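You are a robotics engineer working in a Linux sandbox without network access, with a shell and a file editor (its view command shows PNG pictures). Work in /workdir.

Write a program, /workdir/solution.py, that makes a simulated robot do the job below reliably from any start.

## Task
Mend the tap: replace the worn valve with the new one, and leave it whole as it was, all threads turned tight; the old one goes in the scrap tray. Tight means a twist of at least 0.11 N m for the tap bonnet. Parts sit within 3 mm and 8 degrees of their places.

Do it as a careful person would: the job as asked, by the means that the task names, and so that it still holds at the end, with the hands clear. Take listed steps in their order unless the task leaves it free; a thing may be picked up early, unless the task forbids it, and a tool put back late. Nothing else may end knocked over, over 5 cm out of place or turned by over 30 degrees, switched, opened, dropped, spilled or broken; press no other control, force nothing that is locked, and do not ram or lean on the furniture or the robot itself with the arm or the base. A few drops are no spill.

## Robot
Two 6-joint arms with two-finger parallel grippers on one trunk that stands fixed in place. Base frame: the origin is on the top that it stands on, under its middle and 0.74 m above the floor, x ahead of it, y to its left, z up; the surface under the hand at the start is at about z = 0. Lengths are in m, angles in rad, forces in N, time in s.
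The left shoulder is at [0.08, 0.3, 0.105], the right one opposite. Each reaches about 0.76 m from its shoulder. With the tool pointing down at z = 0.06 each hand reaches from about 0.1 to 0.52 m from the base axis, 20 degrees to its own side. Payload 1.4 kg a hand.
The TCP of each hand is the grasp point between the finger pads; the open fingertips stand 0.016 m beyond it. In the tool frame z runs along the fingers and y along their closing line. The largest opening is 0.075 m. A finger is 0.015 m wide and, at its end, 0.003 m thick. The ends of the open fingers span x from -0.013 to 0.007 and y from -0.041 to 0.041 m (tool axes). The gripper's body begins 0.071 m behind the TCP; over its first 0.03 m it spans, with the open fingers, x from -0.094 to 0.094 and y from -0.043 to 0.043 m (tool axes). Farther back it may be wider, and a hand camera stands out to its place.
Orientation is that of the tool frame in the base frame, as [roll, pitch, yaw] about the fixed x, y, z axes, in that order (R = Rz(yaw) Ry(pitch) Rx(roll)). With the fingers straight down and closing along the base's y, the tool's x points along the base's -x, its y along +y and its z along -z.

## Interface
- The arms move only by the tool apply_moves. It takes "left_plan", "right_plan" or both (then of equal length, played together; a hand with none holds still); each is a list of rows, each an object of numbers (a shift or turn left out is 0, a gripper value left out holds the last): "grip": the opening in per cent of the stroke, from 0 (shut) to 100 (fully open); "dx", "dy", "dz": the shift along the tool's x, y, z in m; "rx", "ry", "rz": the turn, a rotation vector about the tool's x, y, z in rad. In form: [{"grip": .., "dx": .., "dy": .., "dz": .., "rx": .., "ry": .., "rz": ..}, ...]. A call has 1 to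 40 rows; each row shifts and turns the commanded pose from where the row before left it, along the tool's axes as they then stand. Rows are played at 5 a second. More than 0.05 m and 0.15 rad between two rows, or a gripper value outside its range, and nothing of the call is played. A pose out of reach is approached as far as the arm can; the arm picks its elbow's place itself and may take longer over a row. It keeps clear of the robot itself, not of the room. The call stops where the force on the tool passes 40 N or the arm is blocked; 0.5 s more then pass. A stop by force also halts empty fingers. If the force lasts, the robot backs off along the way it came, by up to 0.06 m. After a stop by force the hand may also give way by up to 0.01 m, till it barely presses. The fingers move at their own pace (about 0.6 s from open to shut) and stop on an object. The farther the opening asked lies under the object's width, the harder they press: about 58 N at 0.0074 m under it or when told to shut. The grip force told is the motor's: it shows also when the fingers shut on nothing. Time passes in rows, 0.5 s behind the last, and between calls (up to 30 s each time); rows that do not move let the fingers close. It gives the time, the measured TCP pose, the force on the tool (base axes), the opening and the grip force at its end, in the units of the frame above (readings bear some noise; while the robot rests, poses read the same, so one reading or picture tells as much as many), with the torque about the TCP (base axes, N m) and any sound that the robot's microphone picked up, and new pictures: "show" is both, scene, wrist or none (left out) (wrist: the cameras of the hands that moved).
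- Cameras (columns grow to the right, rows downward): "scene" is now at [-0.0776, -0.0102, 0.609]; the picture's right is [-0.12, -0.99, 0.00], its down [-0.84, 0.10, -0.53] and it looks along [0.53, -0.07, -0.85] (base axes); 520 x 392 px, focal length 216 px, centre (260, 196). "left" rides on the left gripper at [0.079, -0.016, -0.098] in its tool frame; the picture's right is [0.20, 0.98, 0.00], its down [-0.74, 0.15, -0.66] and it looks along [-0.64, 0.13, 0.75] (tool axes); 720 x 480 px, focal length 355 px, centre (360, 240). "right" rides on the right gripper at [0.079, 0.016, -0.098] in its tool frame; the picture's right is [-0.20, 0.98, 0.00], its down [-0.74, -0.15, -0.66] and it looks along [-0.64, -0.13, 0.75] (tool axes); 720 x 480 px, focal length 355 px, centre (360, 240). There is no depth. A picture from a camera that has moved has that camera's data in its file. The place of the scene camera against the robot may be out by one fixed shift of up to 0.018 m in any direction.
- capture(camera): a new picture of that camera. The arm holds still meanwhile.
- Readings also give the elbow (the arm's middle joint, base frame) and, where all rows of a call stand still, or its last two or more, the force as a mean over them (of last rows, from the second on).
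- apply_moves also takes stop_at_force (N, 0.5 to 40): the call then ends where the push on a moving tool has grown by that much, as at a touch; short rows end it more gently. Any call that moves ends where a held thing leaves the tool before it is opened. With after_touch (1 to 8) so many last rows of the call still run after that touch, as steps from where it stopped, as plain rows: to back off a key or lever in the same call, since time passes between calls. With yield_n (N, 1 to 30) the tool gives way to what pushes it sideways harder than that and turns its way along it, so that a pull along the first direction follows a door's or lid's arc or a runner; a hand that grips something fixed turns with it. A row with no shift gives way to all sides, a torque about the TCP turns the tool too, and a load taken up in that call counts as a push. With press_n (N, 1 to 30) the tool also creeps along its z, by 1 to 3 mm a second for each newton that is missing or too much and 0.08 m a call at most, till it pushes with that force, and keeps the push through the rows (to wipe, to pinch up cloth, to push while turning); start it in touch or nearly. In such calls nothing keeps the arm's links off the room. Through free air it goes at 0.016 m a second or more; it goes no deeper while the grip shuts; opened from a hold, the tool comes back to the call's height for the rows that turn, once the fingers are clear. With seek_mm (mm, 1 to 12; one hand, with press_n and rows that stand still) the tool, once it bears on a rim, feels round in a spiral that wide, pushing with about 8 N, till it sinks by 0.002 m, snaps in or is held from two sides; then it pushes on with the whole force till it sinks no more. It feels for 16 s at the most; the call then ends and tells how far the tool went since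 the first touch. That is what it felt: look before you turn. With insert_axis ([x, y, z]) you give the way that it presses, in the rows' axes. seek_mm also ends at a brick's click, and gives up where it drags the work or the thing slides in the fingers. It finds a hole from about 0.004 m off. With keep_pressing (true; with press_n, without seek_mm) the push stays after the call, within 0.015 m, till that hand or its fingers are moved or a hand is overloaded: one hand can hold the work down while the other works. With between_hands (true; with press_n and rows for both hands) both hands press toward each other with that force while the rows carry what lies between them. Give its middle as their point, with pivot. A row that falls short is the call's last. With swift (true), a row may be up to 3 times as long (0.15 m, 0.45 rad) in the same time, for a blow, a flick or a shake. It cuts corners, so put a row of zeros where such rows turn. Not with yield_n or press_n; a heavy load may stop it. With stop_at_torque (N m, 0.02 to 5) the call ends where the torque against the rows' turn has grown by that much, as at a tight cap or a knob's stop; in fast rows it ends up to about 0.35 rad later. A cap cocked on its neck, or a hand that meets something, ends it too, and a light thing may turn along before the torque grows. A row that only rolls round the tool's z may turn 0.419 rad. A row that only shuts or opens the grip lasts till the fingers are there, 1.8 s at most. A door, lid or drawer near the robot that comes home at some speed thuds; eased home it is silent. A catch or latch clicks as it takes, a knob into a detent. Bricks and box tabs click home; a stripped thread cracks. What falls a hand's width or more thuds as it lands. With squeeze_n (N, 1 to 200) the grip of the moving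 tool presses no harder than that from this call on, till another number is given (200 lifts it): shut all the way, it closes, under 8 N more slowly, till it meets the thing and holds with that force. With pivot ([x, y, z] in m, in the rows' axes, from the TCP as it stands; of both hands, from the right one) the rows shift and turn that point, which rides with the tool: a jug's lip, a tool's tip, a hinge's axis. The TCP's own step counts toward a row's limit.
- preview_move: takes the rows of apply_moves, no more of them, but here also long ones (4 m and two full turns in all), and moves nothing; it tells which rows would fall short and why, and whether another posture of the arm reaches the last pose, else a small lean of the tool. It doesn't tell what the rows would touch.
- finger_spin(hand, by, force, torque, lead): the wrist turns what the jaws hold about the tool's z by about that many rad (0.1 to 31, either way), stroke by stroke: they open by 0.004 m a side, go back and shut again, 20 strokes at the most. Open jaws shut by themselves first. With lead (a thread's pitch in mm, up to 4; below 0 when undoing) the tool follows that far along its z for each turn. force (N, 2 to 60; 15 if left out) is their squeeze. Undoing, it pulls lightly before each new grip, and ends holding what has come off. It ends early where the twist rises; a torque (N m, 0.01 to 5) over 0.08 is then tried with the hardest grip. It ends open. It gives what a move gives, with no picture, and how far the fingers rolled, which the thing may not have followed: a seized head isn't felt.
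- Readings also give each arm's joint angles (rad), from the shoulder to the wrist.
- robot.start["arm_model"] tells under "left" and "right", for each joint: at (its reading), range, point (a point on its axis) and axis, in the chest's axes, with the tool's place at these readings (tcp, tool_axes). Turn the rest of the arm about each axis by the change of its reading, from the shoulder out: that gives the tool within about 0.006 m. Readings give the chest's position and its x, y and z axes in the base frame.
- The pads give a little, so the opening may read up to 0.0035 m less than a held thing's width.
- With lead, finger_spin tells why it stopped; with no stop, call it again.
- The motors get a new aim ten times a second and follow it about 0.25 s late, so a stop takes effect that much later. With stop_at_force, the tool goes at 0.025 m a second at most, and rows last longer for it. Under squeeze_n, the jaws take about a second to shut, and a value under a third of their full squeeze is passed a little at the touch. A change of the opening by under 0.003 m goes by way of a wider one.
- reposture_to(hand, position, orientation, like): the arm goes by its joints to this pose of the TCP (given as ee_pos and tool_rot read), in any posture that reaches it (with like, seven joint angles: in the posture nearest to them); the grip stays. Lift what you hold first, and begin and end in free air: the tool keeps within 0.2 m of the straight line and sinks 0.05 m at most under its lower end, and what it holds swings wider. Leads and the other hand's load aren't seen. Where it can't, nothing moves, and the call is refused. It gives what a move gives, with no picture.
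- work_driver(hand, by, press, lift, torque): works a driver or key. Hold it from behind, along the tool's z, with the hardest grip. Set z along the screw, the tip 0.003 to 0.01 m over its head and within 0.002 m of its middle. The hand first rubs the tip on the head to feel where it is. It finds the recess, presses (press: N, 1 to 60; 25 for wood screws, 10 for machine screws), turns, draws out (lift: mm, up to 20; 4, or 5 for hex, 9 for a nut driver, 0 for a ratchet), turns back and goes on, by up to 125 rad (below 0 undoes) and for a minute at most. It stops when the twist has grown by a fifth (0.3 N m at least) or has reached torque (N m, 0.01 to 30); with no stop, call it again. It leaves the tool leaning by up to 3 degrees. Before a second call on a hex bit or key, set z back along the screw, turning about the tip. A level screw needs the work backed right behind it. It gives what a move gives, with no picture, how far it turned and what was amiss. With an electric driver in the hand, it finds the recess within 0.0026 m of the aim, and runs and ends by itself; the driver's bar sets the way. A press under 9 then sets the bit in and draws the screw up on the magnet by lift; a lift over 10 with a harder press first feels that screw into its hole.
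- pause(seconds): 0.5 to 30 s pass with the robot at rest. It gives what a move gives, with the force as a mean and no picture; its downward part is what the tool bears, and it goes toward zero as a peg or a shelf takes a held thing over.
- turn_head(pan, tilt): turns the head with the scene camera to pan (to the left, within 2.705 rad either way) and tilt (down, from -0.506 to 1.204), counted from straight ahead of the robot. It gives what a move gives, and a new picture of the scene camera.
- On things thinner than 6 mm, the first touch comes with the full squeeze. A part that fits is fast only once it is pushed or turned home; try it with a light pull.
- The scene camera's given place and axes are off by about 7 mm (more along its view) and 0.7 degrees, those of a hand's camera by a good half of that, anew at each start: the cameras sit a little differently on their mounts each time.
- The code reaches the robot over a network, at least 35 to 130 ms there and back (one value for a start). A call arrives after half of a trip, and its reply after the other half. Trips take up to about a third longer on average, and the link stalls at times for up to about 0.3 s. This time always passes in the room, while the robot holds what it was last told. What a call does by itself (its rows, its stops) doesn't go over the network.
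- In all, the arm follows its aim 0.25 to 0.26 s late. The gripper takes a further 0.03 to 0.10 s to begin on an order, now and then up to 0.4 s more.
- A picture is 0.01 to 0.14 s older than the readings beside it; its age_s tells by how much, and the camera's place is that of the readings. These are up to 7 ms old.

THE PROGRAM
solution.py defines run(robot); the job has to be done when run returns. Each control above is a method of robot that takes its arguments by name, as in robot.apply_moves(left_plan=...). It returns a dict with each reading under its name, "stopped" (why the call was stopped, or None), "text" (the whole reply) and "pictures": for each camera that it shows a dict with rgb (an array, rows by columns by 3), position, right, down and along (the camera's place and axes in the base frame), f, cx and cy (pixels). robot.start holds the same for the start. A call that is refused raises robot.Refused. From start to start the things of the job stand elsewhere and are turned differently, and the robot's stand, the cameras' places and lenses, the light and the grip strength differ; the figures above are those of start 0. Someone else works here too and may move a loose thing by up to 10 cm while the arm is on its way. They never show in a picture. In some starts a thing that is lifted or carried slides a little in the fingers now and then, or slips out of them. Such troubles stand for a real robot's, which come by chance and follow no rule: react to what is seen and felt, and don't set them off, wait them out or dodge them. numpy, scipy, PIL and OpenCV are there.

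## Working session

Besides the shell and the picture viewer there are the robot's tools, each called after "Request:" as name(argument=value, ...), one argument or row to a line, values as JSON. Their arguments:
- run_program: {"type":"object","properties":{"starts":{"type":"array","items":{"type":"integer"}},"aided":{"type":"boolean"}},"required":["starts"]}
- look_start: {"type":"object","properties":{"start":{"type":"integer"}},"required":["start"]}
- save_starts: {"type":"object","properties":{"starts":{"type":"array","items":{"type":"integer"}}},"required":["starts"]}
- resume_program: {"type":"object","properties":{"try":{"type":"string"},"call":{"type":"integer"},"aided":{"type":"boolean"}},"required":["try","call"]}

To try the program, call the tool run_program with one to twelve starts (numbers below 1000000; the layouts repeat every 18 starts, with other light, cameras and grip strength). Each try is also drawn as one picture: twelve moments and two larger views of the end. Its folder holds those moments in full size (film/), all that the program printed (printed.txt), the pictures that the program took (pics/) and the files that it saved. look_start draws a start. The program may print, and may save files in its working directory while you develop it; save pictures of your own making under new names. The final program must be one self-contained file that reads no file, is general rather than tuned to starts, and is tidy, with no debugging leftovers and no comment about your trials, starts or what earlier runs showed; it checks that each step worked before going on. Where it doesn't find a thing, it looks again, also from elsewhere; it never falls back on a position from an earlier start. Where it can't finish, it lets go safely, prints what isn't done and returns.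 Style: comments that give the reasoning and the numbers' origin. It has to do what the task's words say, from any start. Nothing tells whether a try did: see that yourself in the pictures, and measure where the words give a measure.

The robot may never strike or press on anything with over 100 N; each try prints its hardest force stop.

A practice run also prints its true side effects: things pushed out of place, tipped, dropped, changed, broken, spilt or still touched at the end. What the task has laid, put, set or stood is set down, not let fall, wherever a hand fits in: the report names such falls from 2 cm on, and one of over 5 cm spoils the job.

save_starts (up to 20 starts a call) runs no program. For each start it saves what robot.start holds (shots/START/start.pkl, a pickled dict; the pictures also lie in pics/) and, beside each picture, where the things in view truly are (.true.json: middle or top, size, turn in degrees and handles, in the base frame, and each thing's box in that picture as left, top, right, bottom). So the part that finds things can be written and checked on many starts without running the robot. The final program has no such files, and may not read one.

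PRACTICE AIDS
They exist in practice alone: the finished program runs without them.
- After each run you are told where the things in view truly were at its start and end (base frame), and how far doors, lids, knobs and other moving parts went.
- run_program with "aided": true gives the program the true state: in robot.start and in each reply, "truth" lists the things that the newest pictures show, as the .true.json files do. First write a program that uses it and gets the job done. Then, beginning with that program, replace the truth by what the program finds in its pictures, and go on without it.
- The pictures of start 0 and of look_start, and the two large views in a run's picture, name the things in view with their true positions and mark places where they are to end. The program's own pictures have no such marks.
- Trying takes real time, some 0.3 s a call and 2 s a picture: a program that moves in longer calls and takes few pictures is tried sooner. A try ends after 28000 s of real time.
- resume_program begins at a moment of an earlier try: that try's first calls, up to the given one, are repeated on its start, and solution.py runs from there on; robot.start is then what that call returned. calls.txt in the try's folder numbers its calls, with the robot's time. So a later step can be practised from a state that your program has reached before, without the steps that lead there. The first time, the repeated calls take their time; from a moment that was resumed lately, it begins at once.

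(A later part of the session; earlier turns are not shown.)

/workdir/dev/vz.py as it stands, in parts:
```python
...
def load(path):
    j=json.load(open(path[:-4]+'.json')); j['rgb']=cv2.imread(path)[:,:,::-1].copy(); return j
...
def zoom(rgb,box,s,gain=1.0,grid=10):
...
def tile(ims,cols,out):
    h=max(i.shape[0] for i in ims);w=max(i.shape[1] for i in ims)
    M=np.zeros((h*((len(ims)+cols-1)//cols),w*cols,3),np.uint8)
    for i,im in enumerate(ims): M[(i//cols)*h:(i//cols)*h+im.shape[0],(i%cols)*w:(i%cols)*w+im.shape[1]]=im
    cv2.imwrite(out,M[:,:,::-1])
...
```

View /tmp/a.png

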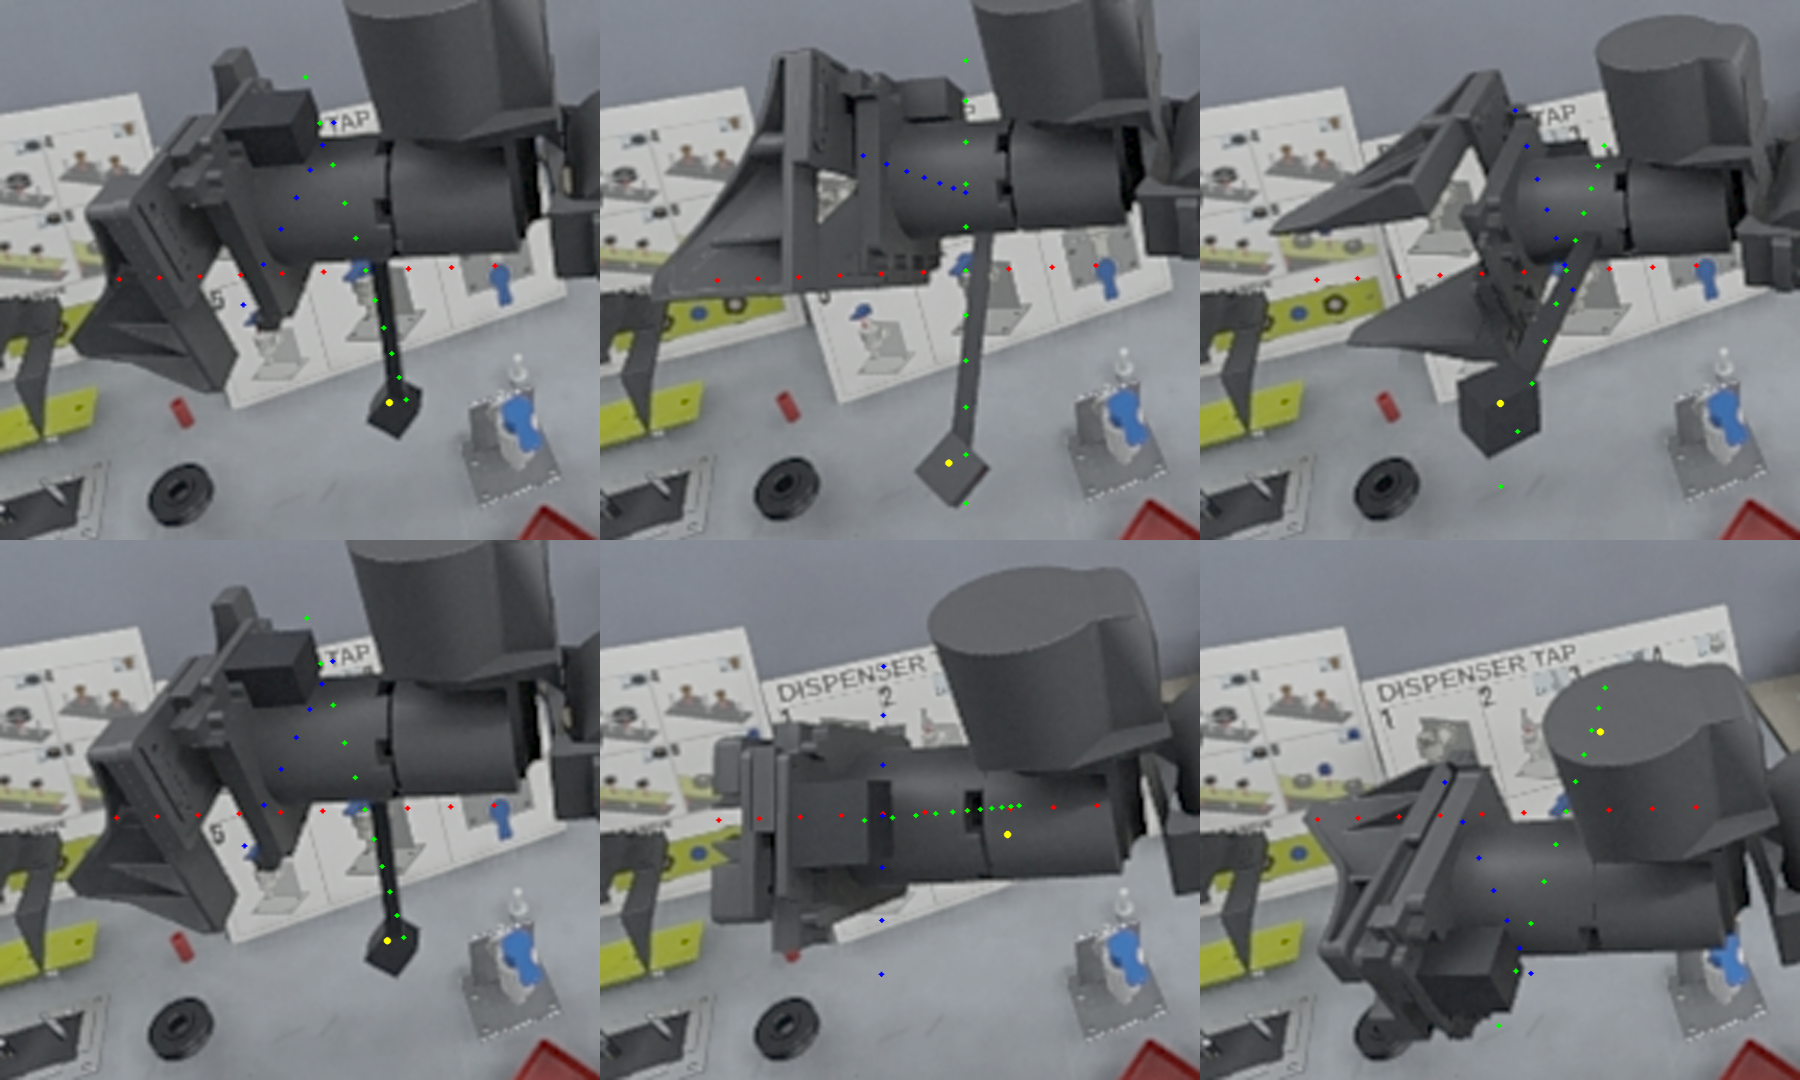

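```bash
cd /workdir
cat > /tmp/f5.py <<'E'
import json,glob,numpy as np,cv2
ims=[]
for s in range(18):
    T={}
    for f in glob.glob(f'/workdir/shots/{s}/pics/*.true.json'):
        j=json.load(open(f)); j=j if isinstance(j,list) else j.get('things',j)
        for t in j: T[t['name']]=t
    if s==0: print(T['tap leaflet'],T['scrap tray'],T['new valve'])
    im=np.full((330,300,3),255,np.uint8); P=lambda x,y:(int((0.15-y)*500),int((0.62-x)*500))
    for n,t in T.items():
        c=t.get('centre') or t.get('top') or t.get('middle')
        if 'size' not in t or c is None: continue
        a=np.radians(t.get('yaw_deg',t.get('turn',0))); sx,sy=t['size'][:2]
        pts=[P(c[0]+np.cos(a)*i*sx/2-np.sin(a)*j*sy/2,c[1]+np.sin(a)*i*sx/2+np.cos(a)*j*sy/2) for i,j in((1,1),(1,-1),(-1,-1),(-1,1))]
        col=(0,0,255) if 'scrap' in n else (0,160,0) if 'valve' in n else (255,0,0) if n.startswith('tap') and 'leaf' not in n else (90,90,90)
        cv2.polylines(im,[np.array(pts)],True,col,2 if 'valve' in n else 1)
        if n=='tap bonnet': cv2.rectangle(im,P(c[0]-.012,c[1]-.045),P(c[0]+.06,c[1]+.045),(255,0,0))
    cv2.circle(im,P(.06,-.3),20,0);cv2.circle(im,P(0,0),15,0); cv2.putText(im,str(s),(5,320),0,.6,0); cv2.rectangle(im,(0,0),(299,329),0)
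    for x in (.1,.2,.3,.4,.5): cv2.line(im,P(x,.15),P(x,.13),0)
    ims.append(im)
cv2.imwrite('/tmp/a.png',np.vstack([np.hstack(ims[i*6:i*6+6]) for i in range(3)]))
E
python3 /tmp/f5.py && echo ok
```

```text
Traceback (most recent call last):
  File "/tmp/f5.py", line 8, in <module>
    if s==0: print(T['tap leaflet'],T['scrap tray'],T['new valve'])
                                    ~^^^^^^^^^^^^^^
KeyError: 'scrap tray'
```

View /tmp/a.png

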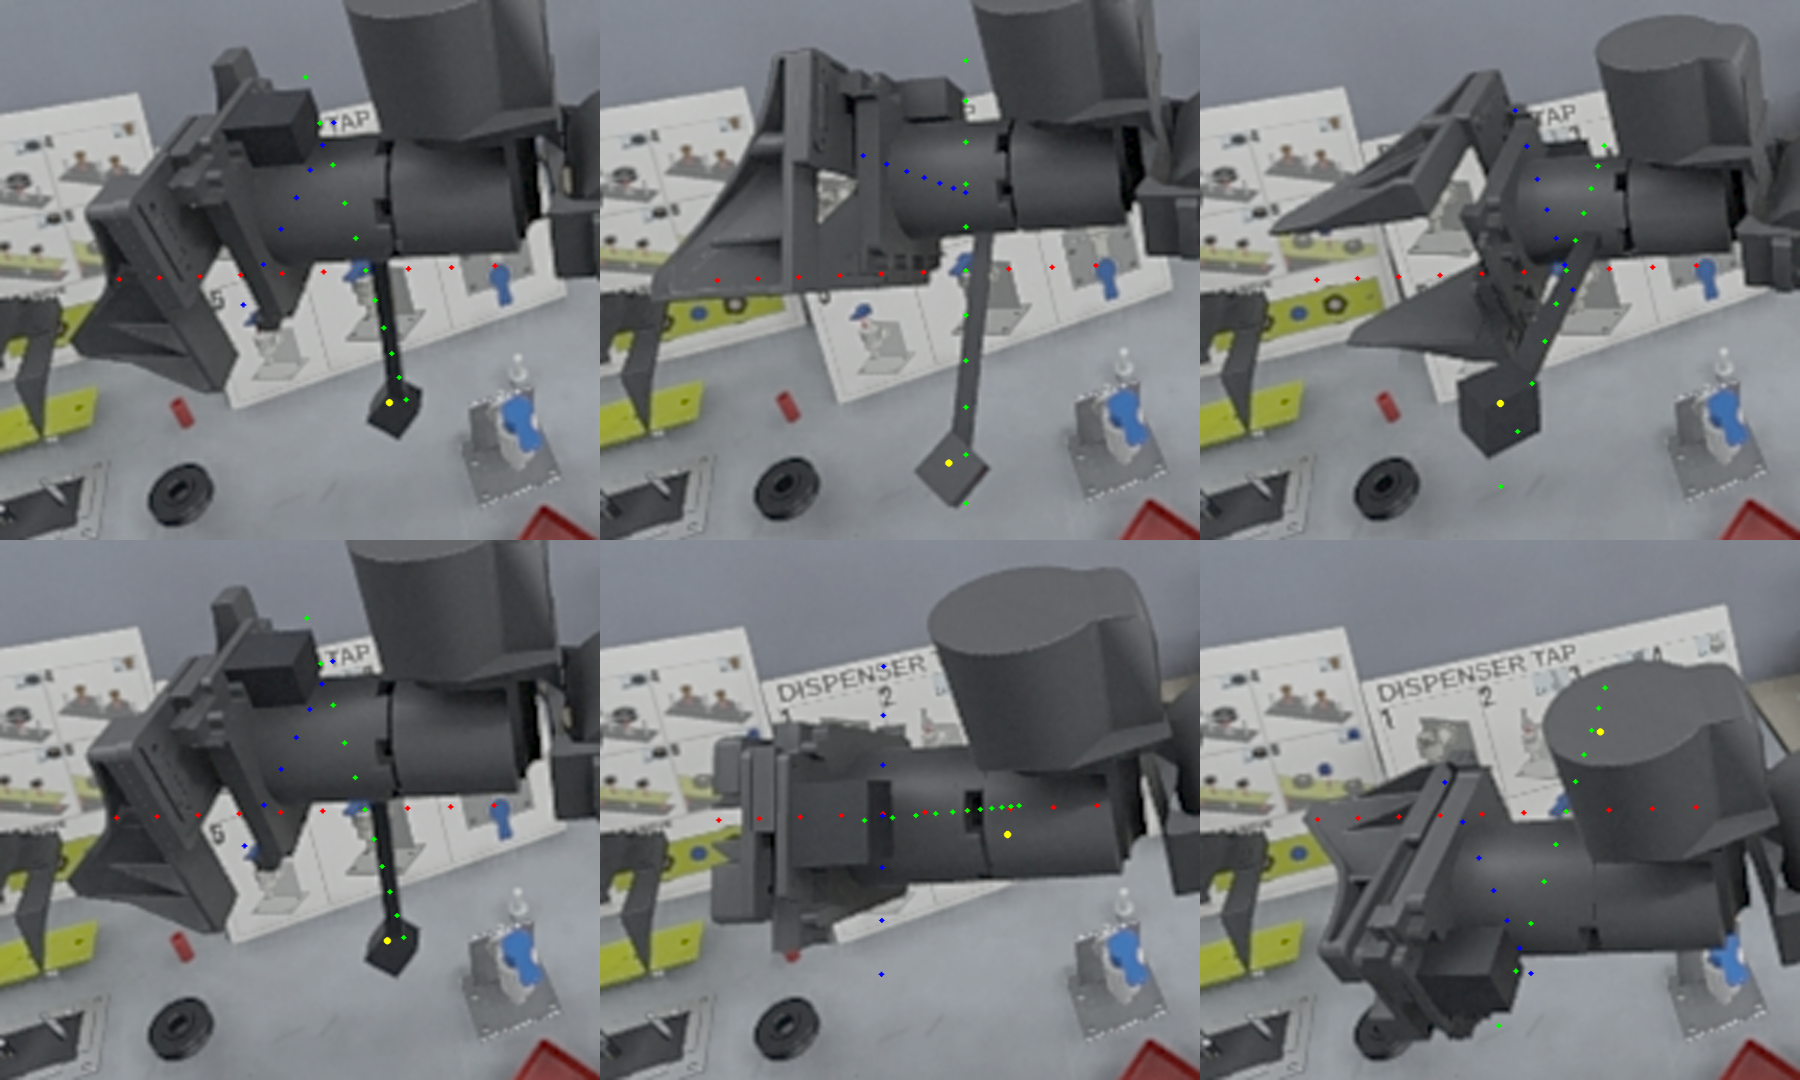

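```bash
cd /workdir; sed -i "s/print(T\['tap leaflet'\],T\['scrap tray'\],T\['new valve'\])/print(T['tap leaflet'],T['tap scrap'],T['new valve'])/" /tmp/f5.py; python3 /tmp/f5.py && echo ok
```

```text
{'name': 'tap leaflet', 'centre': [0.543, -0.091, 0.133], 'size': [0.42, 0.193, 0.265], 'yaw': -86.0, 'tilt': 0, 'foot_top_z': [0.0, 0.265], 'box': [0, 122, 113, 331]} {'name': 'tap scrap', 'top': [0.143, -0.151, 0.004], 'size': [0.079, 0.104], 'yaw': -145.0} {'name': 'new valve', 'centre': [0.359, -0.201, 0.024], 'size': [0.021, 0.021, 0.047], 'yaw': 90.0, 'tilt': 0, 'foot_top_z': [0.0, 0.047]}
ok
```

```bash
cd /workdir; sed -i "s/t.get('yaw_deg',t.get('turn',0))/t.get('yaw',0)/" /tmp/f5.py; python3 /tmp/f5.py >/dev/null && echo ok
```

```text
ok
```

View /tmp/a.png

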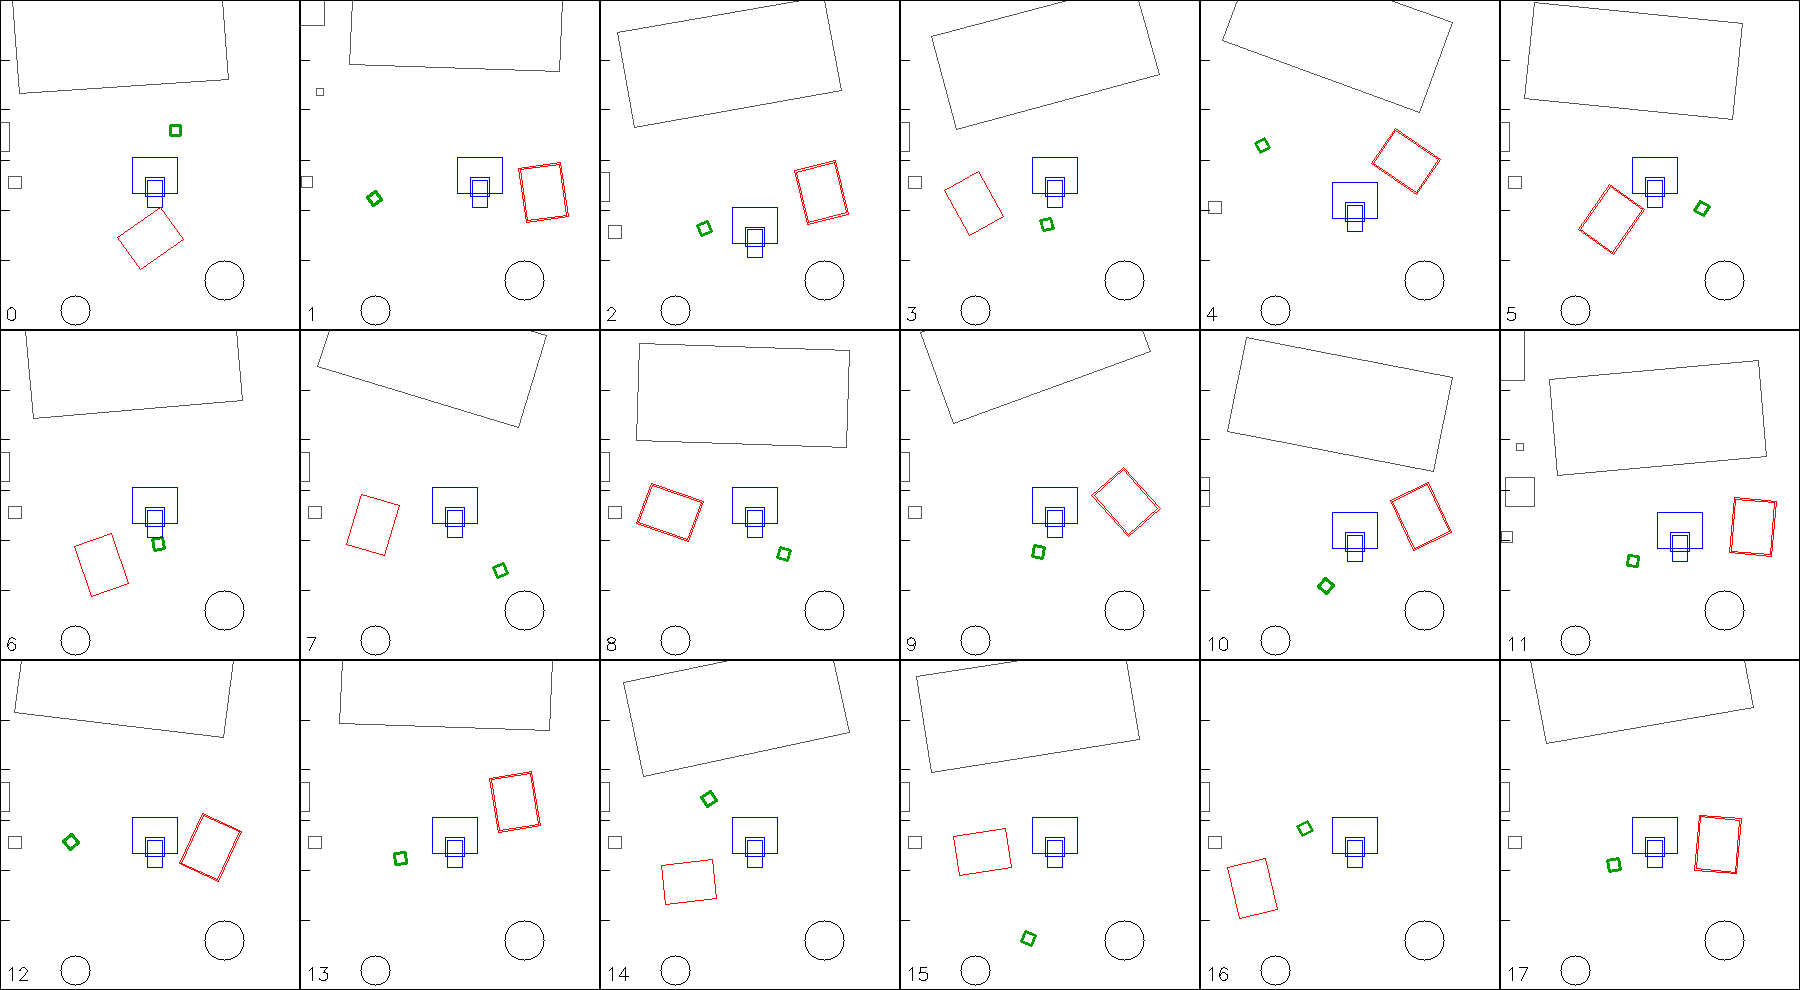

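```bash
cd /workdir; cat > /tmp/f6.py <<'E'
import sys; sys.path.insert(0,'/workdir/dev')
from vz import *
L=lambda n:255*(load(f'/workdir/runs/007_start0/pics/{n}_right.png')['rgb']/255)**.8
ims=[zoom(L(n),(x,y,x+150,y+150),4,1.15,0) for n,x,y in(('098',100,85),('101',100,110),('085',285,140),('101',290,150),('098',285,150),('091',285,115),('105',290,115),('109',285,80),('078',285,120))]
tile(ims,3,'/tmp/a.png')
E
python3 /tmp/f6.py && echo ok
```

```text
ok
```

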